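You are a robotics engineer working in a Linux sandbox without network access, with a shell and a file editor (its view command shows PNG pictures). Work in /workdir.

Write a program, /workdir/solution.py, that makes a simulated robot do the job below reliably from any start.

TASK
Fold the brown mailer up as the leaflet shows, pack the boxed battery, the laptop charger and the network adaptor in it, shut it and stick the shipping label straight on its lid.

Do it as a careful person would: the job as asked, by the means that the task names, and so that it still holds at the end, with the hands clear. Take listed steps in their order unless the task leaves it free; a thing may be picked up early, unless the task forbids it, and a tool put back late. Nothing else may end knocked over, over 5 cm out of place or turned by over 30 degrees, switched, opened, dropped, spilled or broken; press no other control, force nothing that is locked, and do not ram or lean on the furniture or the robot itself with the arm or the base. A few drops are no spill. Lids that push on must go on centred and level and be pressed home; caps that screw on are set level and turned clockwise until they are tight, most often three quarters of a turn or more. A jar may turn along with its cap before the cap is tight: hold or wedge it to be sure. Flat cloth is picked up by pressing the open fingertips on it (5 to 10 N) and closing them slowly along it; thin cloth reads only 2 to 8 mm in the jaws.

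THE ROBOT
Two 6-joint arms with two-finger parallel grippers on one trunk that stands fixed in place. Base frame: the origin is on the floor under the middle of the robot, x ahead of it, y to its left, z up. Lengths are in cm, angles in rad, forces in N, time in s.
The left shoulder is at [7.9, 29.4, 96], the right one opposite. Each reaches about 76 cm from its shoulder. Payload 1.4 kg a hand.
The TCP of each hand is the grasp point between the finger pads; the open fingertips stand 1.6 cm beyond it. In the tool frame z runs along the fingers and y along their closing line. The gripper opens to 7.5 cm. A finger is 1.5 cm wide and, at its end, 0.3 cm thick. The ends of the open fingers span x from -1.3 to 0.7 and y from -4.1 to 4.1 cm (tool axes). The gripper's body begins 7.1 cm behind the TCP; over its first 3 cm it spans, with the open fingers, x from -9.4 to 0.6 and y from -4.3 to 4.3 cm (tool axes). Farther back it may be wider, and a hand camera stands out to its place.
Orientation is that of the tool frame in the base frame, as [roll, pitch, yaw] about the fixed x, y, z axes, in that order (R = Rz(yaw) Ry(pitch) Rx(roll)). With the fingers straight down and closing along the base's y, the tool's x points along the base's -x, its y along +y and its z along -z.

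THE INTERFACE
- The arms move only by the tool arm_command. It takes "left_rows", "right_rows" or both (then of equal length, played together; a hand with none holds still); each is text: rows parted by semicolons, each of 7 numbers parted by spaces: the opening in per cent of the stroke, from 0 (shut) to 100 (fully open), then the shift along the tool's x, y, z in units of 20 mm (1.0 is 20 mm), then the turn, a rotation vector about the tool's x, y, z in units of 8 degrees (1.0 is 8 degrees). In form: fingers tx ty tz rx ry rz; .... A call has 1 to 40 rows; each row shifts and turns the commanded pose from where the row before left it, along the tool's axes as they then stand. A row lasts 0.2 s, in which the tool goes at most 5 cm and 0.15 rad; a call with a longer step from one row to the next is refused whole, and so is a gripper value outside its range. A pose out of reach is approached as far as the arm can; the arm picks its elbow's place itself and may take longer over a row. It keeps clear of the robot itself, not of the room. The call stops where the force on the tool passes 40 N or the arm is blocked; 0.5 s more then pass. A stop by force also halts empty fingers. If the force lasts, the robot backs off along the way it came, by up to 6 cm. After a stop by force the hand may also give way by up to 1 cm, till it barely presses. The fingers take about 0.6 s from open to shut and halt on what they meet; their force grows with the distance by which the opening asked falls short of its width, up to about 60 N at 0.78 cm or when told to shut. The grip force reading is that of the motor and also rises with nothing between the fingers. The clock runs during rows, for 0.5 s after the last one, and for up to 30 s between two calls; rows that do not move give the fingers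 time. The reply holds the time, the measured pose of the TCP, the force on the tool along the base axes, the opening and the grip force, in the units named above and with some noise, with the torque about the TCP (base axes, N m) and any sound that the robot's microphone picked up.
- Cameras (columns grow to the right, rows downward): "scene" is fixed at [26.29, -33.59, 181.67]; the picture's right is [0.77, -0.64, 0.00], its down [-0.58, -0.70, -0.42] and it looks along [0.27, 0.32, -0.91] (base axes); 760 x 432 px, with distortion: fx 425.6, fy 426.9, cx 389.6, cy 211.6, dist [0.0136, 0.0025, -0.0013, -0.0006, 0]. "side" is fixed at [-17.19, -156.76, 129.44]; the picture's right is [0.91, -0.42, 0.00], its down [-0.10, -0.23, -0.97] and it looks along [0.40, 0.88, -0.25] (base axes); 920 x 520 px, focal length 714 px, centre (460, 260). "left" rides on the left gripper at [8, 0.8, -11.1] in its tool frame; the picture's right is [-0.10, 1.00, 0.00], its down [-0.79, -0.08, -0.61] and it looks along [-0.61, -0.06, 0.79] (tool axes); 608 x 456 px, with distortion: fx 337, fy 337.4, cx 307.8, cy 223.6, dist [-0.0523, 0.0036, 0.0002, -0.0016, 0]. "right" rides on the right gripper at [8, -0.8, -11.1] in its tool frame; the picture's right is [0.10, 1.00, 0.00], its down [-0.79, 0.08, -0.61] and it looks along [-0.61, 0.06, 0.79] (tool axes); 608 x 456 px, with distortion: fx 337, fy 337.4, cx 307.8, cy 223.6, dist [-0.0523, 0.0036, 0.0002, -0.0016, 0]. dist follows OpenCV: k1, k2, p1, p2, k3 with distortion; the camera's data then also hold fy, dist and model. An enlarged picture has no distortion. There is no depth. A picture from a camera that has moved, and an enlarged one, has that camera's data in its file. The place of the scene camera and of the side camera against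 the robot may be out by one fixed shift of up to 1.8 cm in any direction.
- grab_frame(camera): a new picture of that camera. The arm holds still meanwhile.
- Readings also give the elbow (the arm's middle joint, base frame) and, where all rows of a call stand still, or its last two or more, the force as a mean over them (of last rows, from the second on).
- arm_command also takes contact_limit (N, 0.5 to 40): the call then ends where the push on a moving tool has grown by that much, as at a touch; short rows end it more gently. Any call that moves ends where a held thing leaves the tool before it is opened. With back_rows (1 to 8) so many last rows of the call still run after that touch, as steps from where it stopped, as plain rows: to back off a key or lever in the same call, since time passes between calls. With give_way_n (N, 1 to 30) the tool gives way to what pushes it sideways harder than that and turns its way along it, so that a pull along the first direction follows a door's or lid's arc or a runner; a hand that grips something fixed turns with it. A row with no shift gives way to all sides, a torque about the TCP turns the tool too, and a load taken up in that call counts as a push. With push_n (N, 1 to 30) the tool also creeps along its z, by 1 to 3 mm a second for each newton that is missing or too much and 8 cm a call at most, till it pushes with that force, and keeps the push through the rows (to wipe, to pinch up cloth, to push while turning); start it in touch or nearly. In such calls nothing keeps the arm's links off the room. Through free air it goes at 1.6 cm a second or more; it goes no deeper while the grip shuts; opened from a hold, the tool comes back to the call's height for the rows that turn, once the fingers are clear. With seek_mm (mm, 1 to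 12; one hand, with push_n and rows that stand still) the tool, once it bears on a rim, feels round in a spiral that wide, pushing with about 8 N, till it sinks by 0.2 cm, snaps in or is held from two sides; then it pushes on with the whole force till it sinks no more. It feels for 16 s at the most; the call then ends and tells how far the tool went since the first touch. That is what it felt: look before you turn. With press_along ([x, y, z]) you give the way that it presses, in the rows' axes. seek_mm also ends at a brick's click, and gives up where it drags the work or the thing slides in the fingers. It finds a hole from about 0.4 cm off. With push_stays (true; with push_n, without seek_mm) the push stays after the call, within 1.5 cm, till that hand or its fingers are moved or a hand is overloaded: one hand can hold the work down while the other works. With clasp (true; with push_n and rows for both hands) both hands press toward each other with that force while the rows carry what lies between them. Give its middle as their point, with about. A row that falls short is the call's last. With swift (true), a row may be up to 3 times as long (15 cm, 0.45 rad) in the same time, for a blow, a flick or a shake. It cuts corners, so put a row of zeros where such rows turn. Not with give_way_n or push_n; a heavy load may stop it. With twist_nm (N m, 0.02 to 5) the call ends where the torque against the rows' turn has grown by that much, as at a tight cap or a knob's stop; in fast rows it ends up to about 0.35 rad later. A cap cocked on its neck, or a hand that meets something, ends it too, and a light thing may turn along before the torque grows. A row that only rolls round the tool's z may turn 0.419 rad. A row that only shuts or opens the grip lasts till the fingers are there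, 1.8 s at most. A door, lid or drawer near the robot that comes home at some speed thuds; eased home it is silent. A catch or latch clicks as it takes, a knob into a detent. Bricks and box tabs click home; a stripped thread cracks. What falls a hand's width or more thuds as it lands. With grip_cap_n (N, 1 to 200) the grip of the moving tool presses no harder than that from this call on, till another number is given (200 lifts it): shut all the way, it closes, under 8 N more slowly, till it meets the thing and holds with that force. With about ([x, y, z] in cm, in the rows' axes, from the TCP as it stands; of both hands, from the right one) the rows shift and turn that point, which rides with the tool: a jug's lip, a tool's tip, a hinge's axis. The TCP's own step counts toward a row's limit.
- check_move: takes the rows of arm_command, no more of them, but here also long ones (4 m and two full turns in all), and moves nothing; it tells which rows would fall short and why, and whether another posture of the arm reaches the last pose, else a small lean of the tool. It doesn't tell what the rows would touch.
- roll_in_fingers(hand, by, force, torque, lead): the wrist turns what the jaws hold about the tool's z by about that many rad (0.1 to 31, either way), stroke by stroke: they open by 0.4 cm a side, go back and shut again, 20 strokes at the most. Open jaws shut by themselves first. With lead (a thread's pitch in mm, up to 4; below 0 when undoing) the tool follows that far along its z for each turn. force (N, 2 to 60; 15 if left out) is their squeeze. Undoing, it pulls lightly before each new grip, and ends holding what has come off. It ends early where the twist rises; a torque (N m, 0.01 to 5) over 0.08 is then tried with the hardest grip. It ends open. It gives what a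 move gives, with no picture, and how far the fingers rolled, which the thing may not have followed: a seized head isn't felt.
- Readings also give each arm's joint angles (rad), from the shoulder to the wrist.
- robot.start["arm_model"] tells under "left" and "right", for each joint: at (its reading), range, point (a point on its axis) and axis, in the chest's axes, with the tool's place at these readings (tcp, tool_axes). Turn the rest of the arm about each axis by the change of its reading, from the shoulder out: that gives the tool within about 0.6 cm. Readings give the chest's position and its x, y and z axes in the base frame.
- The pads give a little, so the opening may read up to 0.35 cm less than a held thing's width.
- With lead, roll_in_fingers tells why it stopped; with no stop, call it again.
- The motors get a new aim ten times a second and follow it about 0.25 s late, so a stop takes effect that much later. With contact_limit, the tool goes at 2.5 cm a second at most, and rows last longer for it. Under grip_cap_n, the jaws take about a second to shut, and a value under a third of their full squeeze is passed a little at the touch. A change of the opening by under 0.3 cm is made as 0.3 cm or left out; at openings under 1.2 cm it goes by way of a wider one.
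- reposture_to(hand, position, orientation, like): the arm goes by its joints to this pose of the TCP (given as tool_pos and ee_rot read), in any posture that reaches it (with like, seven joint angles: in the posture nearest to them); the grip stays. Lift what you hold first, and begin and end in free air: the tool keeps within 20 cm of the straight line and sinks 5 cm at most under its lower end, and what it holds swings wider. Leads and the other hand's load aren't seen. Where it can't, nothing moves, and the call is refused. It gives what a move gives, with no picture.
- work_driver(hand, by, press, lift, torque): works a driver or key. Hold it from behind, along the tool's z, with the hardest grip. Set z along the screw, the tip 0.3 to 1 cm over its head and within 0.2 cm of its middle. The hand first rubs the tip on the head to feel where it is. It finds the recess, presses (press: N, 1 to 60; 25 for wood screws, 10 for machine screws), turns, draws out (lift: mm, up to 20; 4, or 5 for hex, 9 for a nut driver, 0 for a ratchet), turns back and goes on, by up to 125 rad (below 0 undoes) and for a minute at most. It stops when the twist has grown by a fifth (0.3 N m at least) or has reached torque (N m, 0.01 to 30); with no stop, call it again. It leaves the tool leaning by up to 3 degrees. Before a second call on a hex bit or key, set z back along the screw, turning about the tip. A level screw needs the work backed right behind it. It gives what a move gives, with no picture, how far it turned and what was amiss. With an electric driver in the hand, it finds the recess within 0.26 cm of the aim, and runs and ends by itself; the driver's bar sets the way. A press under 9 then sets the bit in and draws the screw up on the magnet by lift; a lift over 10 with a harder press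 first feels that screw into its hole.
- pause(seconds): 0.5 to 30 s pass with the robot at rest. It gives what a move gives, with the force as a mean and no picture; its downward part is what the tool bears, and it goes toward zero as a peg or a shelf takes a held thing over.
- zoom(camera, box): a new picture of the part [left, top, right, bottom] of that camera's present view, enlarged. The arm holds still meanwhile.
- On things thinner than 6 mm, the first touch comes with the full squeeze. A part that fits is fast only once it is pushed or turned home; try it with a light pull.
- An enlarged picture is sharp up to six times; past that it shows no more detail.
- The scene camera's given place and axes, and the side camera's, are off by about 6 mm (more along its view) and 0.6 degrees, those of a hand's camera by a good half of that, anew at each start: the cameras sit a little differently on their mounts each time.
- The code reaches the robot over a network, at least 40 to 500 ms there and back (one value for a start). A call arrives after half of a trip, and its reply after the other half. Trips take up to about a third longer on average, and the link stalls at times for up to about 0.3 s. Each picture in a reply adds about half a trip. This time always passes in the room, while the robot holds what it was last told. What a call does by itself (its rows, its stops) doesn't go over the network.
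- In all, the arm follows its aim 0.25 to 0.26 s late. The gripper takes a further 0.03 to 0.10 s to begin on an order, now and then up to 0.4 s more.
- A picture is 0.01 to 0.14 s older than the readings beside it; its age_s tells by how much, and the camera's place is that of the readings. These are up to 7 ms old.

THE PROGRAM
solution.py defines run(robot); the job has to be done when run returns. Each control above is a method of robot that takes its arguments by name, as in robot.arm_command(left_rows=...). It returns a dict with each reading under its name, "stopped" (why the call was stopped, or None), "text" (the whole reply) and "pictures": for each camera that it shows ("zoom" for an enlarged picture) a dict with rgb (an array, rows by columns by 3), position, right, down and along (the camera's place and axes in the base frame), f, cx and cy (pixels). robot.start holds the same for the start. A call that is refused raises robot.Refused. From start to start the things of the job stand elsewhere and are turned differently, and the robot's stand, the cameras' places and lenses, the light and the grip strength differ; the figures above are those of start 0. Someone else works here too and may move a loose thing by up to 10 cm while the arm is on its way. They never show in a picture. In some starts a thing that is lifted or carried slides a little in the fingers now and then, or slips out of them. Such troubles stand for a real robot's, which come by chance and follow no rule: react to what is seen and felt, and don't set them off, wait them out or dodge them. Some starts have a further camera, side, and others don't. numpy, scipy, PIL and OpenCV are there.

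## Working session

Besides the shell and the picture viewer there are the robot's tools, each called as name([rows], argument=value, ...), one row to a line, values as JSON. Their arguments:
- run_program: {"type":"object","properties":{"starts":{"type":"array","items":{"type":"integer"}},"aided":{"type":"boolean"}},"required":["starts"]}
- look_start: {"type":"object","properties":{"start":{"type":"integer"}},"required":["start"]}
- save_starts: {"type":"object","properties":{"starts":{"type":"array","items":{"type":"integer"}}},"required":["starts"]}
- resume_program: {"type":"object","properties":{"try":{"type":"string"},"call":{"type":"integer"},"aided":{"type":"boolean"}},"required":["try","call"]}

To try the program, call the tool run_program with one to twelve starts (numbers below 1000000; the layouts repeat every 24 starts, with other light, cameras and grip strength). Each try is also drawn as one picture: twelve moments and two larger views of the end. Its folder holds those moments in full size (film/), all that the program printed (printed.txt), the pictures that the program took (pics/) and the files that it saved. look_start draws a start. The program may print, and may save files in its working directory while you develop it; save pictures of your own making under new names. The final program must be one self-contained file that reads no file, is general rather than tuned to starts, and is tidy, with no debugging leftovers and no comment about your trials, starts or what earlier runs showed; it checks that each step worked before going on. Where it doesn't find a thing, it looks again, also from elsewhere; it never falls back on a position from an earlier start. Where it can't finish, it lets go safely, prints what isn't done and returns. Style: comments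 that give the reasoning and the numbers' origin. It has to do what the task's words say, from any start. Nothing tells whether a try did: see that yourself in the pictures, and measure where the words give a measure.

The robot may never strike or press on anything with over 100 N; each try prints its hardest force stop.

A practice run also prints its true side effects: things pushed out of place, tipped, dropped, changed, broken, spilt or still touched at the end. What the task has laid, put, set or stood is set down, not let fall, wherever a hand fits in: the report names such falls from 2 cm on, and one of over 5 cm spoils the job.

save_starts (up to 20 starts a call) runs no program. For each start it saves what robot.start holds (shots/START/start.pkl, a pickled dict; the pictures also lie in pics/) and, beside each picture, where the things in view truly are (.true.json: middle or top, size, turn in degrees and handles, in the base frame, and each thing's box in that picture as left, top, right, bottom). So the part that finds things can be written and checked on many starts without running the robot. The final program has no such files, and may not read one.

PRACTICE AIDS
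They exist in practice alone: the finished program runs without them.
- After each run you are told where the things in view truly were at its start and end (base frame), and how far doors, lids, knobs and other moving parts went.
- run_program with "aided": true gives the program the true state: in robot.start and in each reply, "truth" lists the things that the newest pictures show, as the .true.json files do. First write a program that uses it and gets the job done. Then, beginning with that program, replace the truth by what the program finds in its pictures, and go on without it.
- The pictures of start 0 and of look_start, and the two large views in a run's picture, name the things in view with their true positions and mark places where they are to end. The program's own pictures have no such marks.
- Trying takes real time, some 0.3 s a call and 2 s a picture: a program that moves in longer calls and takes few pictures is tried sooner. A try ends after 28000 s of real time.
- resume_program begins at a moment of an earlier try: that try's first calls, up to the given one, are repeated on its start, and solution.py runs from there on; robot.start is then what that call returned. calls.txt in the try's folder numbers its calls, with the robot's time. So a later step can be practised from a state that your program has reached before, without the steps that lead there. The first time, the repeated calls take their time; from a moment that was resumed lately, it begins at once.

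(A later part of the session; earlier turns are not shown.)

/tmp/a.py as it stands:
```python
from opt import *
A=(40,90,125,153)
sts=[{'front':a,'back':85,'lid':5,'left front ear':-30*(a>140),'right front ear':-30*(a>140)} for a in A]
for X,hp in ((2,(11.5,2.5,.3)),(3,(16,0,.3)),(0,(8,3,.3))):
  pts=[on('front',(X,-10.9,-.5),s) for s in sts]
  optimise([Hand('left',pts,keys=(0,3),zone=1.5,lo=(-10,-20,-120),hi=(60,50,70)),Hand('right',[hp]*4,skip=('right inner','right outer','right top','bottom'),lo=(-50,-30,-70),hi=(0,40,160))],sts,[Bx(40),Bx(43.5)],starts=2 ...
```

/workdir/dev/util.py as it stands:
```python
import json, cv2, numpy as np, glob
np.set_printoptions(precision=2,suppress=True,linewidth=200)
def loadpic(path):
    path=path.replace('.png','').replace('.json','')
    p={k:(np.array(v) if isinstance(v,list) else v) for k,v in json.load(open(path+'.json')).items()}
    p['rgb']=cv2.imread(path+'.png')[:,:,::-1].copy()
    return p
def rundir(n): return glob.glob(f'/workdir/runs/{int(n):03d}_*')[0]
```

```bash
cd /workdir; cat src/45_survey.py; cat dev/t5.py
```

```text
# ---------------------------------------------------------------------------
# Finding the things, and calibrating the cameras and arms on the flat blank
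# ---------------------------------------------------------------------------
TABLE_MIDDLE = (50.0, 0.0)
ITEM_STUFF = {"battery": "battery", "charger": "dark", "adaptor": "white"}


def corners_of(parts):
    return np.vstack([apply(T, slab.corners) for slab, T in parts])


def blank_parts(x):
    return mailer_parts(flat_pose(*x, TABLE_Z), {})


def square_round(T, half):
    return T[:3, 3] + np.array([(-1, -1, 0), (1, -1, 0), (1, 1, 0), (-1, 1, 0)]) * half


def level(T):
    return np.array([T[0, 3], T[1, 3], yaw_of(T)])


def cover(view, parts):
    """Leave out of a picture what is explained already."""
    for slab, T in parts:
        hull = cv2.convexHull(np.int32(np.clip(view.project(apply(T, slab.corners)), -4000, 4000)))
        for stuff in ("white", "battery", "dark"):
            cv2.fillConvexPoly(view.maps[stuff], hull, -1)
            cv2.polylines(view.maps[stuff], [hull], True, -1, math.ceil(view.scale(T[:3, 3])))


def patches(mask, least):
    """Row and column of each pixel in the patches that have so many pixels or more."""
    _, labels, stats, _ = cv2.connectedComponentsWithStats(np.uint8(mask))
    return np.argwhere(mask & (stats[:, cv2.CC_STAT_AREA] >= least)[labels])


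def find_table(cell, view):
    blue = cv2.morphologyEx(np.uint8(view.plan("table", TABLE_Z, TABLE_MIDDLE, 75, 3) > 0), cv2.MORPH_OPEN, np.ones((5, 5)))
    points = patches(blue > 0, 1500) / 3 - 75 + TABLE_MIDDLE
    if not len(points):
        raise Trouble("the table is not in view")
    (x0, y0), (x1, y1) = np.percentile(points, (0.3, 99.7), axis=0)
    cell.table = (x0, x1, y0, y1)
    # The standing leaflet is the one large white patch; all that it hides counts as taken.
    x, y = np.mgrid[-150:151, -150:151] / 2 + np.reshape(TABLE_MIDDLE, (2, 1, 1))
    white = (view.plan("white", TABLE_Z, TABLE_MIDDLE, 75, 2) > 0) & (x > x0 + 15) & (x < x1) & (y > y0 + 3) & (y < y1 - 3)
    white = cv2.morphologyEx(np.uint8(white), cv2.MORPH_CLOSE, np.ones((2, 2)))
    points = patches(white > 0, 700) / 2 - 75 + TABLE_MIDDLE
    cell.leaflet = []
    if len(points):
        hull = cv2.convexHull(np.float32(points))
        outline = next(o for o in (cv2.approxPolyDP(hull, e, True) for e in (0.7, 1.5, 3, 9)) if len(o) <= 12)
        cell.leaflet = [(Slab(outline[:, 0], 30), pose(p=UP * (TABLE_Z + 15)))]


def find_blank(view):
    pattern = [("card", [slab.outline for slab in SLABS.values()])]
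    x, _ = search(view, pattern, TABLE_Z, TABLE_MIDDLE, 40, np.radians(np.arange(0, 360, 4)), 1.5)
    x, _ = fit_outline([view], blank_parts, "card", x, (2, 2, 0.1), (2.5, 1.2, 0.6))
    return flat_pose(*x, TABLE_Z) if view.agreement(blank_parts(x), "card", 0.6)[0] > 70 else None


def find_label(view, centre=TABLE_MIDDLE, half=55):
    """The white square that juts out from the dark feeder."""
    beside = [np.array([(s * 4.2, -1), (s * 6, -1), (s * 6, 10.4), (s * 4.2, 10.4)]) for s in (1, -1)]
    behind = np.array([(-6, 4.2), (6, 4.2), (6, 10.4), (-6, 10.4)])
    x, score = search(view, [("white", [LABEL.outline]), ("dark", beside + [behind])], LABEL_Z, centre, half,
                      np.radians(np.arange(0, 360, 6)), 2)

    def model(y):
        return [(LABEL, flat_pose(*y, LABEL_Z))]

    x, _ = fit_outline([view], model, "white", x, (1, 1, 0.1), (0.9, 0.5, 0.4))
    return flat_pose(*x, LABEL_Z) if score > 0.3 and view.agreement(model(x), "white", 0.35)[0] > 18 else None


def find_item(view, name, centre=TABLE_MIDDLE, half=55, z=TABLE_Z):
    stuff, slab = ITEM_STUFF[name], ITEM_SLABS[name]
    x, score = search(view, [(stuff, [slab.outline])], z + ITEM_SIZES[name][2] * 0.7, centre, half,
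                      np.radians(np.arange(0, 180, 6)), 3)

    def model(y):
        return item_parts(name, flat_pose(*y, z))

    x, _ = fit_outline([view], model, "thing", x, (1, 1, 0.15), (1.5, 1.0, 0.6, 0.5))
    good, share = view.agreement(model(x), "thing", 0.4)
    return flat_pose(*x, z) if score > 0.45 and share > 0.45 and good > len(slab.rim) * 0.4 else None


def refit_item(views, name, T):
    """An item's pose from pictures that may show only a part of it; T itself if they show too little."""
    def model(x):
        return item_parts(name, T @ pose(rot([0, x[3], x[4]]), x[:3]))

    x, _ = fit_outline(views, model, "thing", np.zeros(5), (1.2, 0.6, 0.3, 0.04, 0.05), (2.0, 1.2, 0.8, 0.5, 0.3))
    seen = sum(view.agreement(model(x), "thing", 0.25)[0] for view in views)
    return T @ flat_pose(x[0], x[1], x[4]) if seen > 8 else T


def mask_known(cell, view):
    """Leave out all that could be taken for an item."""
    x0, x1, y0, y1 = cell.table
    top = view.project([(x0, y0, TABLE_Z), (x1, y0, TABLE_Z), (x1, y1, TABLE_Z), (x0, y1, TABLE_Z)])
    off_table = cv2.fillConvexPoly(np.ones_like(view.clear), np.int32(top), 0) > 0
    for stuff in ITEM_STUFF.values():
        view.maps[stuff][off_table] = -1
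    cover(view, [(Slab(slab.outline, 0.1), pose(p=UP * TABLE_Z)) for slab, _ in cell.leaflet] + feeder_parts(cell.label))
    cover(view, [part for name, T in cell.items.items() for part in item_parts(name, T)])
    cover(view, [(block(19, 9.5, 2), cell.B @ pose(p=UP * 3))] if cell.packed else [])


def survey(cell, view, names):
    """Note where a picture of the table shows the named items."""
    mask_known(cell, view)
    for name in names:
        # A half hidden battery would pass for the adaptor.
        if name not in cell.items and (name != "adaptor" or "battery" in [*cell.items, *cell.packed]):
            T = find_item(view, name)
            if T is not None:
                cell.items[name] = T
                cover(view, item_parts(name, T))


def look_for(cell, found, examine):
    """Go over the table, as a whole and by halves, moving the arms about until they hide nothing."""
    for y in (36, 18, 50, 27):
        for side in sorted(SIDES, key=lambda s: -abs(cell.arms.aim[s][1, 3])):
            cell.go(side, home_pose(side, y), speed=25)
        for middle in (None, 30, -30):
            examine(cell.look_down(middle and square_round(pose(p=(48, middle, TABLE_Z)), 30)))
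            if found():
                return


def look_round(cell):
    def missing():
        return ["blank"] * (cell.B is None) + ["label"] * (cell.label is None) + [n for n in ITEM_SIZES if n not in cell.items]

    def examine(view):
        if cell.B is None and view.whole:
            find_table(cell, view)
            cell.B = find_blank(view)
        if cell.label is None:
            cell.label = find_label(view)
        if cell.label is not None:
            survey(cell, view, ITEM_SIZES)

    cell.B, cell.items, cell.label = None, {}, None
    look_for(cell, lambda: not missing(), examine)
    if missing():
        raise Trouble("not found: " + ", ".join(missing()))


def calibration_poses(cell, side, count):
    """Hand poses that look at the blank from near by and differ in every joint as much as they can."""
    gap, found, rng = cell.clearance(side, 0), [], cell.rng
    for _ in range(4000):
        turn = rng.uniform(-2.2, 2.2)
        R = frame([rng.uniform(-0.7, 1.0), rng.uniform(-1.0, 1.0), -1], [-math.cos(turn), -math.sin(turn), 0])
        sight = R @ unit([-0.45, 0, 0.89])  # the middle of what the fingers leave free of the picture
        target = apply(cell.B, (rng.uniform(-8, 8), rng.uniform(0, 12), 0))
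        T = pose(R, target - sight * rng.uniform(26, 40) - R @ (8, 0, -11.1))
        q, room = solve_arm(side, T)
        if sight[2] < -0.65 and room > 0.2 and gap(q) > 6:
            found.append(q)
        if len(found) == 120:
            break
    if len(found) < count:
        raise Trouble("the %s hand can't look at the blank" % side)
    chosen = [found[0]]
    while len(chosen) < count:
        chosen.append(found[cdist(found, chosen).min(1).argmax()])
    tour = [solve_arm(side, cell.arms.aim[side])[0]]
    while chosen:
        tour.append(chosen.pop(cdist([tour[-1]], chosen, "chebyshev").argmin()))
    return [chain(side, q)[-1] for q in tour[1:]]


def sight_blank(view, B):
    """The blank's outline in a picture whose camera may be several degrees off; None if it doesn't show well."""
    def model(x):
        return mailer_parts(shifted(about(view.T[:3, 3], x[:3]), x[3:]) @ B, {})

    x, _ = fit_outline([view], model, "card", np.zeros(6), [rad(4)] * 3 + [1.5] * 3, (5, 4, 3, 2, 1, 0.5, 0.3))
    good, share = view.agreement(model(x), "card")
    return view.sightings(model(x), "card", 0.25) if good > 45 and share > 0.4 else None


def calibrate(cell):
    """The blank is a large flat target of known shape that all three cameras see. Fitting every picture of it
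    at once ties both arms and the scene camera to each other and to the table top."""
    def from_above():
        view = cell.look_down(corners_of(mailer_parts(cell.B, {})))
        return "scene", view, sight_blank(view, cell.B)

    shots = [from_above()]
    for side in SIDES:
        for T in calibration_poses(cell, side, 8):
            cell.go(side, T, 0, margin=4, speed=25)
            view = cell.look_from(side)
            shots.append((side, view, sight_blank(view, cell.B)))
        cell.go_home(side)
    shots.append(from_above())
    shots = [shot for shot in shots if shot[2] is not None]
    taken = [shot[0] for shot in shots]
    if taken.count("scene") < 2 or min(map(taken.count, SIDES)) < 5:
        raise Trouble("the blank did not show well enough to calibrate")

    def residuals(x):
        parts, cal = blank_parts(x[:3]), {"left": Calibration("left", x[9:26]), "right": Calibration("right", x[26:])}
        return np.concatenate([view.misfit(seen, parts, cell.overhead_pose(view.given, x[3:9]) if camera == "scene"
                                           else cal[camera].camera_pose(view.reading, view.given))
                               for camera, view, seen in shots])

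    x = prior = np.concatenate([level(cell.B), np.zeros(40)])
    sigma = np.concatenate([(5, 5, 0.2), [rad(0.5)] * 3, [0.9] * 3, Calibration.SPREAD, Calibration.SPREAD])
    for scale in (3, 0.5, 0.15, 0.08):
        x, _ = adjust(residuals, x, prior, sigma, scale, 2)
    # If someone has moved the blank meanwhile, no one place of it fits all the pictures.
    errors = np.split(abs(residuals(x)), np.cumsum([len(seen[0]) for _, _, seen in shots])[:-1])
    if max(map(np.median, errors)) > 0.25:
        raise Trouble("the pictures of the blank don't agree")
    cell.B, cell.overhead_error = flat_pose(*x[:3], TABLE_Z), x[3:9]
    cell.arms.calibrate("left", Calibration("left", x[9:26]))
    cell.arms.calibrate("right", Calibration("right", x[26:]))

from layouts import *
E={}
for k in range(24):
    c=cell_of(k); Tt=dict(c.items); L=c.label; v=c.look_down(); c.items={}; g=find_blank(v); G=g@inv(c.B) if g is not None else np.eye(4)
    l=find_label(v); c.label=l if l is not None else L; survey(c,v,ITEM_SIZES); row=[]
    for n in ITEM_SIZES:
        if n in c.items and n in Tt: d=inv(G@Tt[n])@same_way_round(c.items[n],Tt[n]); E.setdefault(n,[]).append(level(d)*(1,1,57.3)); row.append('%s %s'%(n[0],(level(d)*(1,1,57.3)).round(1)) if np.linalg.norm(d[:2,3])>1 else '')
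        else: row.append(n+' MISSING')
    print(k,'blank?' if g is None else '',*row,'label?' if l is None else (level(inv(G@L)@l).round(1) if np.linalg.norm((inv(G@L)@l)[:2,3])>1.5 else ''))
for n in E: print(n,np.median(np.abs(E[n]),0))
```

```bash
cd /workdir; cat src/28_vision.py; cat src/40_cell.py; cat dev/layouts.py
```

```text
# ---------------------------------------------------------------------------
# Pictures
# ---------------------------------------------------------------------------
TABLE_COLOUR = np.array([86, 112, 130], np.float32)


class View:
    """An undistorted picture with its camera's pose T (x right, y down, z along).
    Its maps are +1 where a pixel surely shows that stuff, -1 where it surely doesn't, and 0 where it can't tell."""

    def __init__(self, picture):
        u, _, vt = np.linalg.svd(np.column_stack([picture["right"], picture["down"], picture["along"]]))
        self.T = pose(u @ vt, picture["position"])
        self.f = np.array([picture["f"], picture.get("fy", picture["f"])], float)
        self.c = np.array([picture["cx"], picture["cy"]], float) - 0.5
        rgb = np.asarray(picture["rgb"], np.float32)
        self.size = np.array(rgb.shape[1::-1])
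        K = np.array([[self.f[0], 0, self.c[0]], [0, self.f[1], self.c[1]], [0, 0, 1]])
        dist = np.array(picture.get("dist", np.zeros(5)), float)
        maps = cv2.initUndistortRectifyMap(K, dist, None, K, rgb.shape[1::-1], cv2.CV_32FC1)
        rgb = cv2.GaussianBlur(cv2.remap(rgb, *maps, cv2.INTER_LINEAR, borderMode=cv2.BORDER_REPLICATE), (0, 0), 0.7)
        # The blue table top is the grey card that takes out each camera's brightness and colour cast.
        blue = rgb[..., 2] > 1.25 * rgb[..., 0] + 5
        if blue.mean() > 0.02:
            rgb *= TABLE_COLOUR / np.median(rgb[blue], 0)
        self.bright = rgb.mean(-1)
        self.slopes = [cv2.Sobel(np.log(self.bright + 15), cv2.CV_32F, *way, scale=1 / 8) for way in ((1, 0), (0, 1))]
        # Warmth is 0.2 or more on cardboard, up to 0.13 on the floor, 0 on white and black,
        # -0.2 on the table and -0.45 on the battery's blue end.
        warm = (rgb[..., 0] - rgb[..., 2]) / (rgb[..., 0] + rgb[..., 2] + 20)
        grey = (0.105 - abs(warm)) / 0.045
        white = np.minimum(grey, (self.bright - 110) / 30)
        stuff = {"card": warm / 0.16, "brown": (warm - 0.155) / 0.04, "table": (0.11 - abs(warm + 0.21)) / 0.05,
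                 "white": white, "battery": np.maximum(white, (-0.31 - warm) / 0.05),
                 "dark": np.minimum(grey, (125 - self.bright) / 30)}
        stuff["thing"] = -np.maximum(stuff["brown"], stuff["table"])
        self.maps = {name: np.clip(m, -1, 1) for name, m in stuff.items()}
        # Print, and the blur between the battery's white and its blue, would pass for edges.
        for name in ("thing", "battery"):
            self.maps[name] = cv2.morphologyEx(self.maps[name], cv2.MORPH_CLOSE, np.ones((5, 5)))
        self.clear = np.ones_like(warm)

    def project(self, points, T=None):
        P = apply(inv(self.T if T is None else T), points)
        return P[..., :2] / np.maximum(P[..., 2:], 0.5) * self.f + self.c

    def rays(self, pixels):
        n = (pixels - self.c) / self.f
        return np.column_stack([n, np.ones(len(n))]) @ self.T[:3, :3].T

    def scale(self, point):
        """Pixels to a centimetre at that point."""
        return self.f[0] / max(apply(inv(self.T), point)[2], 5.0)

    def hide(self, balls):
        for (*centre, radius), depth in zip(balls, apply(inv(self.T), balls[:, :3])[:, 2]):
            if depth > radius + 2:
                u, v = np.clip(self.project(centre), -4000, 4000)
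                cv2.circle(self.clear, (round(u), round(v)), math.ceil(radius * self.f[0] / depth), 0, -1)

    def read(self, image, pixels):
        """An image's values at some pixels; 0 outside of the picture and where the robot is in the way."""
        pixels = np.float32(np.atleast_2d(pixels[..., 0])), np.float32(np.atleast_2d(pixels[..., 1]))
        return cv2.remap(image, *pixels, cv2.INTER_LINEAR) * cv2.remap(self.clear, *pixels, cv2.INTER_NEAREST)

    def plan(self, stuff, z, centre, half, fineness):
        """A map laid on the level z, seen from above: rows run along x and columns along y."""
        steps = np.arange(-round(half * fineness), round(half * fineness) + 1) / fineness
        grid = np.stack(np.broadcast_arrays(centre[0] + steps[:, None], centre[1] + steps, z), -1)
        return self.read(self.maps[stuff], self.project(grid))

    def outline(self, parts):
        """Points where the parts stand out against their background: each one's part, its place on that part,
        its pixel and the outward direction there."""
        index = np.concatenate([np.full(len(slab.rims), i) for i, (slab, _) in enumerate(parts)])
        local = np.vstack([slab.rims for slab, _ in parts])
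        pixels = self.project(np.vstack([apply(T, slab.rims) for slab, T in parts]))
        along = self.project(np.vstack([apply(T, slab.rims + 0.05 * np.tile(slab.along, (2, 1))) for slab, T in parts]))
        middles = self.project(np.array([apply(T, slab.corners.mean(0)) for slab, T in parts]))
        out = (along - pixels)[:, ::-1] * (1, -1)
        out *= (np.sign((out * (pixels - middles[index])).sum(1)) / (np.linalg.norm(out, axis=1) + 1e-9))[:, None]
        keep = np.flatnonzero(self.read(self.clear, pixels)[0] > 0.9)
        for beyond in (0.3, 4):
            keep = keep[np.isinf(first_hit(self.T[:3, 3], self.rays(pixels[keep] + out[keep] * beyond), planes_of(parts)))]
        return index[keep], local[keep], pixels[keep], out[keep]

    def sightings(self, parts, stuff, reach):
        """The outline, with each pixel moved to the nearest place (within reach, cm) where the stuff truly ends."""
        index, local, pixels, out = self.outline(parts)
        if not len(index):
            return index, local, pixels, out
        n = math.ceil(reach * self.scale(parts[0][1][:3, 3])) + 5
        steps = np.arange(-n, n + 1)
        lines = self.read(self.maps[stuff], pixels[:, None] + out[:, None] * steps[:, None])
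        windows = np.lib.stride_tricks.sliding_window_view(lines, 10, axis=1)
        ends = ((windows[..., 4] > 0) & (windows[..., 5] <= 0)
                & (windows[..., :5].max(-1) > 0.5) & (windows[..., 5:].min(-1) < -0.5))
        offsets = steps[4:-5] + windows[..., 4] / np.maximum(windows[..., 4] - windows[..., 5], 1e-6)
        offset = np.take_along_axis(offsets, np.where(ends, abs(offsets), 1e9).argmin(1)[:, None], 1)
        keep = ends.any(1)
        return index[keep], local[keep], (pixels + out * offset)[keep], out[keep]

    def misfit(self, sightings, parts, T=None):
        """By how many centimetres the parts miss the sightings."""
        index, local, pixels, out = sightings
        frames = np.array([F for _, F in parts])[index]
        points = np.einsum("nij,nj->ni", frames[:, :3, :3], local) + frames[:, :3, 3]
        return ((self.project(points, T) - pixels) * out).sum(1) / self.scale(parts[0][1][:3, 3])

    def agreement(self, parts, stuff, within=0.2):
        """How many points of the parts' outline the picture confirms, and which share of those in view that is."""
        good = (abs(self.misfit(self.sightings(parts, stuff, within), parts)) < within).sum()
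        return good, good / max(len(self.outline(parts)[0]), 1)

    def shadow(self, parts):
        """1 on the pixels that the parts cover."""
        mask = np.zeros_like(self.clear)
        for slab, T in parts:
            corners = np.clip(self.project(apply(T, slab.corners)), -4000, 4000)
            cv2.fillConvexPoly(mask, cv2.convexHull(np.int32(corners * 8)), 1, shift=3)
        return mask

    def edge_support(self, parts):
        """How many centimetres of the panels' visible edges show as a step in brightness, less those that don't."""
        points = np.vstack([apply(T, slab.rim) for slab, T in parts])
        along = np.vstack([slab.along @ T[:3, :3].T for slab, T in parts])
        inward = np.vstack([np.cross(UP, slab.along) @ T[:3, :3].T for slab, T in parts])
        rays = points - self.T[:3, 3]
        seen = (1 - first_hit(self.T[:3, 3], rays, planes_of(parts))) * np.linalg.norm(rays, axis=1) < 0.7
        pixels = self.project(points[seen])
        across = (self.project(points[seen] + 0.7 * along[seen]) - pixels)[:, ::-1] * (1, -1)
        length = np.linalg.norm(across, axis=1) + 1e-6
        across, scale = across / length[:, None], self.scale(points[0])
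        steps = np.linspace(-0.45, 0.45, 9)
        lines = pixels[:, None] + across[:, None] * steps[:, None] * scale
        slope = abs(sum(self.read(image, lines) * way[:, None] for image, way in zip(self.slopes, across.T)))
        # A change of 6 % from one pixel to the next is well above the grain.
        shows = (np.minimum(slope / 0.06, 1) * (1 - 3 * steps ** 2)).max(1)
        not_card = np.minimum(self.read(self.maps["brown"], self.project((points + 0.6 * inward)[seen]))[0], 0)
        return ((shows - 0.5 + not_card) * self.read(self.clear, pixels)[0] * length).sum() / scale


def fit_outline(views, model, stuff, x, sigma, reaches, prior=None):
    """Fit the numbers x that place the parts model(x), looking ever more closely for their outline."""
    x, sigma = np.array(x, float), np.array(sigma, float)
    prior = x if prior is None else prior
    for reach in reaches:
        seen = [view.sightings(model(x), stuff, reach) for view in views]

        def residuals(y):
            parts = model(y)
            return np.concatenate([view.misfit(s, parts) for view, s in zip(views, seen)])

        x, spread = adjust(residuals, x, prior, sigma, reach / 5)
    return x, spread


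def search(view, patterns, z, centre, half, yaws, fineness):
    """The level pose, within a square, at which patterns fit best, and how well (up to 1).
    A pattern is a stuff with the outlines that it fills; a border 1 cm wide round them has to be free of it."""
    r = math.ceil((max(np.linalg.norm(o, axis=1).max() for _, outlines in patterns for o in outlines) + 1.5) * fineness)
    plans = [view.plan(stuff, z, centre, half + r / fineness, fineness) for stuff, _ in patterns]
    disc = cv2.getStructuringElement(cv2.MORPH_ELLIPSE, (2 * math.ceil(fineness) + 1,) * 2)
    best = (-np.inf, None)
    for yaw in yaws:
        score = 0
        for plan, (_, outlines) in zip(plans, patterns):
            inside = np.zeros((2 * r + 1, 2 * r + 1), np.float32)
            for outline in outlines:
                corners = outline @ rot(UP * yaw)[:2, :2].T * fineness + r
                cv2.fillConvexPoly(inside, np.int32(corners[:, ::-1] * 16), 1, shift=4)
            border = cv2.dilate(inside, disc) - inside
            score = score + cv2.matchTemplate(plan, inside / inside.sum() - border / border.sum(), cv2.TM_CCORR)
        _, top, _, (j, i) = cv2.minMaxLoc(score / 2 / len(patterns))
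        if top > best[0]:
            x, y = np.asarray(centre[:2]) + (np.array([i, j]) - (len(score) - 1) / 2) / fineness
            best = (top, (x, y, yaw))
    return np.array(best[1]), best[0]


# ---------------------------------------------------------------------------
# The work cell: what is known to lie where, looking at it, and getting round it
# ---------------------------------------------------------------------------
def home_pose(side, y=36):
    """High up in front of the arm's own shoulder, where it hides little of the table."""
    return pose(frame([0.2, 0, -1], [-1, 0, 0]), (27, y if side == "left" else -y, 97))


class Cell:
    def __init__(self, robot):
        self.robot, self.arms = robot, Arms(robot)
        self.rng = np.random.default_rng(0)
        self.overhead = View(robot.start["pictures"]["scene"])
        self.overhead_error = np.zeros(6)
        self.table = (20.0, 90.0, -60.0, 60.0)  # least and greatest x and y
        self.B, self.angles = None, dict.fromkeys(CREASES, 0.0)
        self.items, self.label, self.leaflet = {}, None, []
        self.locked, self.packed = [], []  # the end walls that have clicked home, and the items in the mailer
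        self.pinching, self.pinched = None, None  # the hand that holds the mailer, and by which panel
        self.holding = None  # the hand that carries an item
        self.needs = []  # pairs of a side and a pose at the mailer that the present step calls for

    # ----- pictures -----
    def overhead_pose(self, given, error):
        return shifted(about(given[:3, 3], error[:3]), error[3:]) @ given

    def mask_robot(self, view, own=None):
        for side in SIDES:
            upper = placed(chain(side, solve_arm(side, self.arms.at(side))[0])[1], UPPER_ARM)
            view.hide(np.vstack([self.arms.balls(side), upper]) + (0, 0, 0, 0.1 if side == own else 0.8))
        if own:
            view.clear[max(0, round(view.c[1] + 0.31 * view.f[1])):] = 0  # the gripper's rails
        return view

    def look_down(self, points=None):
        """A picture from the scene camera, enlarged to these points."""
        if points is None:
            view = View(self.robot.grab_frame(camera="scene")["pictures"]["scene"])
        else:
            pixels = self.overhead.project(points, self.overhead_pose(self.overhead.T, self.overhead_error))
            low = np.clip(pixels.min(0) - 8, 0, self.overhead.size - 40)
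            high = np.clip(pixels.max(0) + 8, low + 40, self.overhead.size)
            view = View(self.robot.zoom(camera="scene", box=[*low.tolist(), *high.tolist()])["pictures"]["zoom"])
        view.given, view.whole = view.T, points is None
        view.T = self.overhead_pose(view.given, self.overhead_error)
        return self.mask_robot(view)

    def look_from(self, side):
        """A picture from a hand's camera, once the arm has come to rest."""
        self.arms.wait(0.5)
        view = View(self.robot.grab_frame(camera=side)["pictures"][side])
        view.given, view.reading = view.T, self.arms.reading(side)
        view.T = self.arms.cal[side].camera_pose(view.reading, view.given)
        return self.mask_robot(view, side)

    # ----- keeping clear -----
    def fixtures(self):
        return self.leaflet + ([] if self.label is None else feeder_parts(self.label))

    def obstacles(self, without=()):
        parts = self.fixtures() + [(FEEDER, pose())]  # a stand-in on the floor, so that there is always one
        if "label" in without:
            parts = [part for part in parts if part[0] is not LABEL]
        if self.B is not None and "mailer" not in without:
            parts += mailer_parts(self.B, self.angles)
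        return planes_of(parts + [p for name, T in self.items.items() if name not in without for p in item_parts(name, T)])

    def clearance(self, side, opening, without=(), load=None, working=False):
        """A function that tells how far the arm stays from everything, given its joint angles.
        At work the fingertips may touch the table, gaps near them count for more, and the other arm is left out."""
        planes, other = self.obstacles(without), self.arms.balls(OTHER[side])
        hand = np.vstack([hand_balls(side, opening)] + ([] if load is None else [load]))
        from_tips = np.linalg.norm(np.abs(hand[:, :3] - TIP) - (0, opening * STROKE / 2, 0), axis=1)
        from_tips = np.pad(from_tips, (0, len(WRIST) + len(WRIST_LINK) + len(FOREARM)), constant_values=99)
        weight = 1 / np.clip(from_tips / 8, 0.3, 1) if working else 1

        def gap(q):
            balls = arm_balls(side, q, hand)
            _, y, z, r = balls.T
            table = z - r - TABLE_Z + 9 * working * (from_tips < 2)
            # Walls and furniture may stand right beside the table.
            room = 6 + min((y - r).min() - self.table[2], self.table[3] - (y + r).max())
            return min((np.minimum(gaps(balls, planes), table) * weight).min(), gap_to_trunk(balls) + 1, room,
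                       np.inf if working else gap_between(balls, other) - 2)
        return gap

    def rater(self, side, opening, without=()):
        """A function that rates working poses by their least margin (cm; 1 rad to a joint's end counts as 15)."""
        gap = self.clearance(side, opening, without, working=True)

        def rate(poses):
            solved = [solve_arm(side, T) for T in poses]
            room = 15 * min(room for _, room in solved)
            return room if room < 0 else min(room, *(gap(q) for q, _ in solved))
        return rate

    def go(self, side, T, opening=None, margin=2.5, speed=22, without=(), load=None):
        """Through free air to a pose, along straight lines in joint space, which never leave the arm's reach."""
        opening = self.arms.opening[side] if opening is None else opening
        if side in self.arms.astray:
            self.arms.relax(side)
        gap, start = self.clearance(side, opening, without, load), self.arms.aim[side]
        ends = [solve_arm(side, E)[0] for E in (start, T)]
        if solve_arm(side, T)[1] < 0:
            raise Trouble("the %s hand can't reach its work" % side)
        tight = [gap(q) for q in ends]

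        def free(q):
            # Close to either end the way may be as narrow as that end is.
            return gap(q) > min(margin, *(g - 0.3 + 0.15 * np.linalg.norm((q - e) * LEVERS) for g, e in zip(tight, ends)))

        def line(a, b, step):
            return np.linspace(a, b, math.ceil(np.linalg.norm((b - a) * LEVERS) / step) + 1)[1:]

        nodes = list(ends)
        for E, d in itertools.product((start, T), (3, 7, 14)):
            for way in (UP, -E[:3, 2], UP - E[:3, 2], (-1, 0, 1), (0, 1 if side == "left" else -1, 0.5)):
                nodes.append(solve_arm(side, shifted(E, unit(way) * d))[0])
        nodes.append(solve_arm(side, home_pose(side))[0])
        route = None
        for extra in (0, 80):
            nodes += [nodes[self.rng.integers(len(nodes))] + self.rng.normal(0, 8, 6) / LEVERS for _ in range(extra)]
            nodes = ends + [q for q in nodes[2:] if solve_arm(side, chain(side, q)[-1])[1] > 0.1 and free(q)]
            route = route or cheapest_route(nodes, LEVERS, lambda a, b: all(map(free, line(a, b, 1.5))))
        if route is None:
            raise Trouble("the %s hand finds no free way" % side)
        waypoints = []
        for a, b in zip(route, route[1:]):
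            # The arm cuts corners, so it rests for a row at each.
            waypoints += [chain(side, q)[-1] for q in (*line(a, b, speed * 0.19), b)]
        self.arms.move(side, waypoints + [T], speed, opening, carrying=load is not None)
        if np.linalg.norm(self.arms.lag(side)) > 2:
            self.arms.relax(side)
            raise Halted("the %s hand did not get where it was sent" % side)

    def go_home(self, side):
        if np.linalg.norm(self.arms.aim[side] - home_pose(side)) > 0.1:
            self.go(side, home_pose(side), speed=25)

    def back_off(self):
        """After trouble: let go of everything, and draw both hands out along their fingers and away."""
        self.pinching = None
        for side in SIDES:
            for _ in range(3):
                try:
                    if self.holding == side:
                        self.holding, T = None, self.arms.aim[side]
                        if self.arms.width(side) > 1:
                            down = UP * (TABLE_Z + 0.7 - apply(T, TIP)[2])
                            self.arms.move(side, [shifted(T, down)], 3, contact_limit=12)
                    if self.arms.aim[side][2, 3] < TABLE_Z + 21:
                        self.arms.move(side, [self.arms.at(side)], 6)
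                        if self.arms.width(side) > 0.15:
                            self.arms.set_opening(side, min(self.arms.width(side) / STROKE + 15, 100))
                        T = self.arms.aim[side]
                        self.arms.move(side, [shifted(T, -T[:3, 2] * 3), shifted(T, UP * 2 - T[:3, 2] * 6)], 6)
                    self.go_home(side)
                    break
                except Trouble:
                    continue
from util import *; from lib import *; import pickle
def truths(k):
    T={}
    for c in ('scene','side','left','right'):
        for t in json.load(open(f'/workdir/shots/{k}/pics/000_{c}.true.json'))['things']: T.setdefault(t['name'],t)
    return T
class F: pass
def cell_of(k):
    """a Cell with true poses, arms at home"""
    r=F(); r.start=pickle.load(open(f'/workdir/shots/{k}/start.pkl','rb')); r.grab_frame=lambda camera:r.start
    c=Cell(r); v=c.look_down(); find_table(c,v); T=truths(k); P=lambda n,z=74.: flat_pose(*T[n]['centre'][:2],rad(T[n]['yaw']),z)
    c.B=P('brown mailer'); c.label=P('shipping label',LABEL_Z)
    c.items={a:P(b) for a,b in (('battery','boxed battery'),('charger','laptop charger'),('adaptor','network adaptor')) if b in T}
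    c.v=v; return c
S=3.0
px=lambda P: np.round(np.stack([(66-P[...,1])*S,(100-P[...,0])*S],-1)).astype(np.int32)
def canvas(c,k):
    im=np.full((int(92*S),int(132*S),3),255,np.uint8); x0,x1,y0,y1=c.table
    cv2.fillConvexPoly(im,px(np.array([(x0,y0),(x1,y0),(x1,y1),(x0,y1)])),(235,215,195))
    for x in range(20,100,10): cv2.line(im,tuple(px(np.array([x,66]))),tuple(px(np.array([x,-66]))),(200,200,200),1)
    for y in range(-60,61,20): cv2.line(im,tuple(px(np.array([0,y]))),tuple(px(np.array([100,y]))),(200,200,200),1)
    for s in SIDES: cv2.circle(im,tuple(px(SHOULDER[s])),int(49*S),(0,160,0),1)
    cv2.putText(im,str(k),(5,20),0,.7,(0,0,0),2); return im
def draw(im,parts,col,fill=True):
    for s,T in parts:
        o=px(apply(T,np.c_[s.outline,np.zeros(len(s.outline))]))
        cv2.fillConvexPoly(im,o,col) if fill else cv2.polylines(im,[o],True,col,1)
def scene(c,k):
    im=canvas(c,k); draw(im,mailer_parts(c.B,{}),(90,150,200)); draw(im,c.leaflet,(160,160,160)); draw(im,feeder_parts(c.label)[:1],(40,40,40)); draw(im,feeder_parts(c.label)[1:],(255,255,255))
    for n,T in c.items.items(): draw(im,item_parts(n,T),{'battery':(255,80,0),'charger':(0,0,0),'adaptor':(0,0,255)}[n])
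    return im
def sheet(ims,name,cols=4):
    while len(ims)%cols: ims.append(ims[0]*0)
    cv2.imwrite(f'/workdir/pics/{name}.png',np.vstack([np.hstack(ims[i:i+cols]) for i in range(0,len(ims),cols)]))
if __name__=='__main__':
    sheet([scene(cell_of(k),k) for k in range(24)],'lay')
```

```bash
cd /workdir; cat exp/dbg.py exp/trk.py exp/a.py; cat src/90_run.py; cat dev/py; cat src/20_mailer.py
```

```text
import pickle,base64,builtins,time,traceback,zlib
np.set_printoptions(precision=1,suppress=True,linewidth=220)
def log(*a):
    with open('log.txt','a') as f: builtins.print(*a,file=f)
def print(*a): builtins.print(*a); log('PRINT',*a)
RESUME={}
TR={}; TRN={}
NAMES={'battery':'boxed battery','charger':'laptop charger','adaptor':'network adaptor','label':'shipping label'}
LONG={n:{'front':'front wall','back':'back wall','flap':'tuck flap'}.get(n,n.replace('outer','outer wall').replace('inner','inner wall').replace(' top',' wall top').replace('wing','lid wing')) for n in CREASES}
class Counting:
    def __init__(s,robot): s._r=robot; s.n=0; s.start=robot.start; s.Refused=robot.Refused; s.pics=0; s.note(robot.start)
    def note(s,r):
        for t in r.get('truth',()):
            n=t['name'].replace('brown mailer ',''); TR[n]=t; TRN[n]=s.n
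    def __getattr__(s,name):
        f=getattr(s._r,name)
        def g(**k):
            r=f(**k); s.n+=1; s.note(r); s.pics+=name in('zoom','grab_frame'); s.last=r
            m=re.search('heard[^\n]*',r['text'])
            if m: log('   ',s.n,m.group(0)[:40])
            if r.get('stopped') and 'left the tool' not in r['stopped']: log('   STOP',s.n,r['stopped'][:110])
            m=re.search('[^\n]*short[^\n]*',r['text'])
            if m: log('   SHORT',s.n,m.group(0)[:160])
            return r
        return g
DEV={'G':np.eye(4)}
def true_pose_of(n,z=74.):
    t=TR[NAMES.get(n,n)]; return DEV['G']@flat_pose(*t['centre'][:2],rad(t['yaw']),z)
def true_box(): return true_pose_of('brown mailer')
def true_angles():
    A={n:TR[LONG[n]]['now'] for n in CREASES if LONG[n] in TR}; Bt=inv(DEV['G'])@true_box()
    for w,sg in (('front',-1),('back',1)):
        best=TRN.get(LONG[w],-1)
        for sd,k in (('left',-1),('right',1)):
            n='%s %s ear'%(sd,w)
            if TRN.get(n,-1)>best and TRN[n]==TRN['brown mailer']:
                best=TRN[n]; a=np.array(TR[n]['axis'])@Bt[:3,:3]*(-k)*sg; A[w]=math.degrees(math.atan2(a[2],a[1]*sg))
        if w=='back' and TRN.get('lid',-1)>best and TRN['lid']==TRN['brown mailer']:
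            p=apply(inv(Bt),TR['lid']['pivot']); A[w]=math.degrees(math.atan2(p[2]-.15,p[1]-4.9))
    return A
def perr(T,U,m=360):
    d=inv(U)@T; return '%.1f %.1f %.1f'%(d[0,3],d[1,3],(math.degrees(yaw_of(d))+m/2)%m-m/2)
def pp(T): return '%.1f %.1f %.0f'%(T[0,3],T[1,3],math.degrees(yaw_of(T)))
def short(n): return ''.join(w[0] for w in n.split())+('l' if n=='flap' else '')
def angs(A): return ' '.join('%s%.0f'%(short(n),v) for n,v in A.items() if abs(v)>2)
def felt(arms,side):
    q=solve_arm(side,arms.reading(side))[0]; tq=(solve_arm(side,arms.cmd[side])[0]-q)*STIFFNESS; w=1/np.array([.3,.3,.3,.07,.07,.07])
    return np.linalg.lstsq(jacobian(side,q)[:3].T*w[:,None],tq*w,rcond=None)[0]
def say(hand,tag='',tip=TIP):
    c,side=hand.cell,hand.side; a=c.arms; Rb=c.B[:3,:3]*((1,1,1) if side=='right' else (-1,1,1)); A=true_angles() if TR else {}
    if TR and DEV.get('peek',0): c.robot.grab_frame(camera='scene'); A=true_angles()
    log('   ',tag,side[0],apply(hand.at,tip),'lag',hand.lag(tip),'F',(felt(a,side)@Rb).round(),'w%.2f'%a.width(side),*(['|',perr(true_box(),c.B),TR['brown mailer']['tilt'] or '',angs(A)] if TR and DEV.get('peek',0) else []))
def note(*a): log('  ',*a)
def signature(r): return (round(r['clock'],1),)+tuple(np.round(r['left_tool_pos'],1))
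def save_state(c,done):
    d={k:v for k,v in c.__dict__.items() if k not in('robot','arms','overhead','rng')}; a={k:v for k,v in c.arms.__dict__.items() if k not in('robot','reply')}
    a['cal']={s:k.x for s,k in a['cal'].items()}; d['leaflet']=[(s.outline,T) for s,T in c.leaflet]
    o={k:getattr(c.overhead,k) for k in('T','f','c','size')}
    pickle.dump(dict(cell=d,arms=a,over=o,done=done,n=c.robot.n,TR=TR,TRN=TRN,DEV=DEV,pos=c.arms.reply['left_tool_pos']+c.arms.reply['right_tool_pos']),open('state_%s.pkl'%done,'wb'))
def steps_run(robot,steps,dev={}):
    robot=Counting(robot); first=0; names=[n for n,_ in steps]
    pos=np.array(robot.start.get('left_tool_pos',[0]*3)+robot.start.get('right_tool_pos',[0]*3))
    sts=[pickle.loads(zlib.decompress(base64.b64decode(b))) for b in RESUME.values()] if robot.start.get('clock',1)>0.5 else []
    if sts:
        st=min(sts,key=lambda s:np.abs(pos-s['pos']).sum()); c=Cell.__new__(Cell); c.__dict__.update(st['cell']); c.robot=robot; [c.__dict__.setdefault(k,v) for k,v in dict(needs=[],packed=[],locked=[],pinched="front",pinching=None,holding=None).items()]; c.rng=np.random.default_rng(0)
        c.leaflet=[(Slab(o,30),T) for o,T in c.leaflet]; c.overhead=View.__new__(View); c.overhead.__dict__.update(st['over'])
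        a=c.arms=Arms.__new__(Arms); a.__dict__.update(st['arms']); a.astray=set(); a.robot=robot; a.reply=robot.start; a.cal={s:Calibration(s,x) for s,x in a.cal.items()}
        robot.n=st['n']; TR.update(st['TR']); TRN.update(st['TRN']); DEV.update(st['DEV']); first=names.index(st['done'])+1
    else: c=Cell(robot)
    DEV['t0']=time.process_time(); DEV.update(dev)
    for n,f in steps[first:]:
        try: f(c)
        except Exception as e:
            log('FAIL',n,repr(e) if isinstance(e,Trouble) else traceback.format_exc()[-700:]); break
        c.arms.wait(.5); save_state(c,n)
        log('==',n,'n%d t%.0f p%d cpu%.0f'%(robot.n,c.arms.reply['clock'],robot.pics,time.process_time()-DEV['t0']),pp(c.B),'')
    return c
def d_cal_old(c):
    look_round(c); e=calibrate(c); log('  cal max',round(max(np.median(x) for x in e),2),len(e))
    if TR:
        DEV['G']=c.B@inv(true_box()); log('  gauge',perr(c.B,inv(DEV['G'])@c.B))
    v=c.look_down(); find_table(c,v); L=find_label(c.look_down(square_round(c.label,14)),c.label[:2,3],5); c.label=c.label if L is None else L
    for n in ITEM_SIZES: locate(c,n)
    if TR: log('  edge %.1f'%c.table[0],*['%s %s;'%(n[0],perr(T,true_pose_of(n),180)) for n,T in c.items.items()],perr(c.label,true_pose_of('label')))
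def dump(v):
    p=dict(v.pic); p['rgb']=cv2.imencode('.jpg',p['rgb'],[cv2.IMWRITE_JPEG_QUALITY,97,cv2.IMWRITE_JPEG_SAMPLING_FACTOR,cv2.IMWRITE_JPEG_SAMPLING_FACTOR_444])[1]
    return dict(cam='scene' if hasattr(v,'whole') else 'hand',pic=p,T=v.T,clear=np.packbits(v.clear>0))
_vi=View.__init__
def _init(s,p): _vi(s,p); s.pic=p
View.__init__=_init
def save(c,tag,**k): pickle.dump(k,open('%s_%04d.pkl'%(tag,c.robot.n),'wb'))
def audit(c,views,B,A,creases):
    Bt,At=(true_box(),true_angles()) if TR else (B,A); age={n:c.robot.n-TRN.get(LONG[n],0) for n in CREASES}
    save(c,'ins',views=[dump(v) for v in views],B0=c.B,A0=dict(c.angles),creases=list(creases),B=Bt,A=At,age=age,pinching=c.pinching,packed=list(c.packed))
    ok=lambda n:n in At and (age[n]<14 or n in('front','back'))
    e=inv(Bt)@B; m=inv(c.B)@B
    log('  see',c.robot.n,*(['moved',perr(B,c.B)] if np.linalg.norm(m[:2,3])>1.2 or abs(yaw_of(m))>.06 else []),*(['ERR',perr(B,Bt)] if np.linalg.norm(e[:2,3])>.65 or abs(yaw_of(e))>.03 else []),*(['tilt',TR['brown mailer']['tilt']] if TR and TR['brown mailer']['tilt']>1 else []),
        ' '.join('%s%.0f'%(short(n),A[n])+('/%.0f'%At[n] if ok(n) and abs(At[n]-A[n])>5 else '') for n in CREASES if n in creases or ok(n) and abs(At[n]-A[n])>16))
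def item_true(name):
    t=TR[NAMES[name]]; return DEV['G']@flat_pose(*t['centre'][:2],rad(t['yaw']),t['centre'][2]-ITEM_SIZES[name][2]/2)
def item_in_box(name):
    t=TR[NAMES[name]]; return '%s %s y%.0f t%.0f'%(name[0],apply(inv(true_box())@DEV['G'],t['centre']),(t['yaw']-TR['brown mailer']['yaw']+90)%180-90,t['tilt'])
def audit_item(c,tag,views,name,N,E):
    T=item_true(name) if TR else E
    if TR and tag=='load': T=c.B@inv(true_box())@T
    save(c,tag,views=[dump(v) for v in views],name=name,N=N,T=T,B=c.B,A=dict(c.angles))
    log('  ',tag,name,len(views),'est',perr(E,N),'true',perr(T,N,180))
def audit_label(c,views,L,G,x,ag):
    t=TR.get('shipping label'); save(c,'label',views=[dump(v) for v in views],L=L,G=G,t=t,gauge=DEV['G'],B=c.B,A=dict(c.angles),Bt=true_box() if TR else c.B)
    log('  held',x*(1,1,1,57.3,57.3,57.3),[int(a[0]) for a in ag],*([apply(inv(L)@c.B@inv(true_box())@DEV['G'],t['centre']),'yaw %.1f'%(t['yaw']-TR['brown mailer']['yaw']-math.degrees(yaw_of(inv(c.B)@L))),t['tilt']] if t else []))
def d_ready(c):
    get_ready(c)
    if TR:
        DEV['G']=c.B@inv(true_box())
        log('  edge %.1f'%c.table[0],*['%s %s;'%(n[0],perr(T,true_pose_of(n),180)) for n,T in c.items.items()],perr(c.label,true_pose_of('label')))
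def d_pack(c):
    pack_all(c)
    if TR: log('  packed',*map(item_in_box,ITEM_SIZES))
def d_label(c):
    try: stick_label(c)
    finally:
        t=TR.get('shipping label')
        if t: log('  label',apply(inv(true_box())@DEV['G'],t['centre']),'%.1f'%(t['yaw']-TR['brown mailer']['yaw']),t['tilt'],np.array(t['foot_top_z'])-74)
def run(robot):
    steps_run(robot,[('ready',d_ready),('walls',fold_walls),('ears',fold_in_ears),('ends',fold_ends),('pack',d_pack),('close',close_up),('label',d_label)],dict(peek=0))


# ---------------------------------------------------------------------------
# The job
# ---------------------------------------------------------------------------
def get_ready(cell):
    for tries_left in (2, 1, 0):
        try:
            look_round(cell)
            calibrate(cell)
            # With the scene camera put right, everything is measured again.
            return look_round(cell)
        except Trouble as trouble:
            note("again", trouble)
            if not tries_left:
                raise
            cell.back_off()


def fold_in_ears(cell):
    fold_ears(cell, Hand(cell, "left"), ("front", "back"))
    fold_ears(cell, Hand(cell, "right"), ("back", "front"))


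def fold_ends(cell):
    """A locked end makes the mailer too stiff to get under the other one, so both are raised first."""
    for side in ("right", "left"):
        raise_end(cell, Hand(cell, side))
    for side in ("left", "right"):
        roll_end(cell, Hand(cell, side))


def pack_all(cell):
    open_wide(cell)
    for name in BERTHS:
        pack(cell, name)


STEPS = {"find the things": get_ready, "fold up the front and back walls": fold_walls, "fold in the ears": fold_in_ears,
         "fold and lock the end walls": fold_ends, "pack the three items": pack_all, "shut the mailer": close_up,
         "stick on the label": stick_label}


def run(robot):
    cell, todo = Cell(robot), list(STEPS)
    try:
        while todo:
            STEPS[todo[0]](cell)
            del todo[0]
    except (Trouble, robot.Refused) as trouble:
        print("Stopped: %s. Not done: %s." % (trouble, "; ".join(todo)))
        cell.back_off()
    else:
        print("The mailer is folded, packed, shut and labelled.")
#!/bin/bash
OMP_NUM_THREADS=1 OPENBLAS_NUM_THREADS=1 PYTHONPATH=/workdir/dev:$PYTHONPATH exec python3 "$@"


# ---------------------------------------------------------------------------
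# The mailer. Its own frame lies on the table under the middle of its bottom
# panel: X along its length, Y from the front wall to the lid, Z up. Outlines
# are those of the flat die-cut blank, measured in enlarged pictures.
# ---------------------------------------------------------------------------
TABLE_Z = 74.0
BOARD = 0.3


def mirrored(points):
    return [(-x, y) for x, y in points[::-1]]


def both_halves(points):
    return points + mirrored(points)


def die_line():
    """name -> (parent, point on the crease, its axis, outline); a positive turn folds a panel up."""
    panels = {
        "bottom": (None, (0, 0), (0, 0), both_halves([(10.32, -4.9), (10.32, 4.9)])),
        "front": ("bottom", (0, -4.9), (-1, 0), both_halves([(9.98, -12.12), (9.98, -4.9)])),
        "back": ("bottom", (0, 4.9), (1, 0), both_halves([(9.98, 4.9), (9.98, 12.2)])),
        "lid": ("back", (0, 12.2), (1, 0), both_halves([(9.22, 12.2), (9.22, 21.68)])),
        "flap": ("lid", (0, 21.68), (1, 0), both_halves(
            [(8.68, 21.68), (8.68, 26.15), (8.52, 26.98), (8.05, 27.67), (7.33, 28.14), (6.5, 28.3)])),
    }
    ear = [(9.98, 5.23), (13.94, 5.23), (14.35, 5.64), (14.35, 10.36), (11.87, 11.83), (9.98, 11.98)]
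    ends = {
        "front ear": ("front", 9.98, [(x, -y) for x, y in ear[::-1]]),
        "back ear": ("back", 9.98, ear),
        "outer": ("bottom", 10.32, [(10.32, -4.9), (10.8, -5.02), (17.62, -5.02), (17.62, 5.02),
                                    (10.8, 5.02), (10.32, 4.9)]),
        "top": ("outer", 17.62, [(17.62, -4.62), (18.31, -4.62), (18.31, 4.62), (17.62, 4.62)]),
        "inner": ("top", 18.31, [(18.31, -4.62), (25.22, -4.32), (25.22, 4.32), (18.31, 4.62)]),
        "wing": ("lid", 9.22, [(9.22, 12.46), (10.24, 12.56), (11.28, 12.93), (12.34, 13.47), (13.4, 14.27),
                               (14.42, 15.23), (15.48, 16.48), (15.48, 18.77), (9.22, 21.0)]),
    }
    for name, (parent, x, outline) in ends.items():
        for side, s in (("left", -1), ("right", 1)):
            up = parent if parent in panels else side + " " + parent
            panels[side + " " + name] = (up, (s * x, 0), (0, -s), outline if s > 0 else mirrored(outline))
    return panels


PANELS = die_line()
CREASES = [name for name in PANELS if name != "bottom"]
SLABS = {name: Slab(panel[3], BOARD) for name, panel in PANELS.items()}


def panel_frames(angles):
    """Where each panel's flat coordinates lie in the mailer's frame, for crease angles in degrees."""
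    frames = {"bottom": pose(p=(0, 0, BOARD / 2))}
    for name in CREASES:
        parent, point, axis, _ = PANELS[name]
        frames[name] = frames[parent] @ about(np.array([*point, 0.0]), np.array([*axis, 0.0]) * rad(angles.get(name, 0)))
    return frames


def mailer_parts(B, angles):
    return [(SLABS[name], B @ T) for name, T in panel_frames(angles).items()]


# ---------------------------------------------------------------------------
# The other things; each has its frame under its middle
# ---------------------------------------------------------------------------
ITEM_SIZES = {"battery": (16.4, 5.6, 1.7), "charger": (9.2, 4.4, 2.3), "adaptor": (6.6, 2.6, 1.6)}
ITEM_SLABS = {name: block(*size) for name, size in ITEM_SIZES.items()}
# The label's frame lies in its middle; it juts out from the feeder toward -Y, as far as the peel edge.
LABEL = block(7.6, 7.6, 0.04)
FEEDER = block(12.0, 11.8, 7.5)
LABEL_Z = TABLE_Z + 7.5


def item_parts(name, T):
    return [(ITEM_SLABS[name], T @ pose(p=UP * ITEM_SIZES[name][2] / 2))]


def feeder_parts(L):
    return [(FEEDER, L @ pose(p=(0, 4.5, -3.75))), (LABEL, L)]
```

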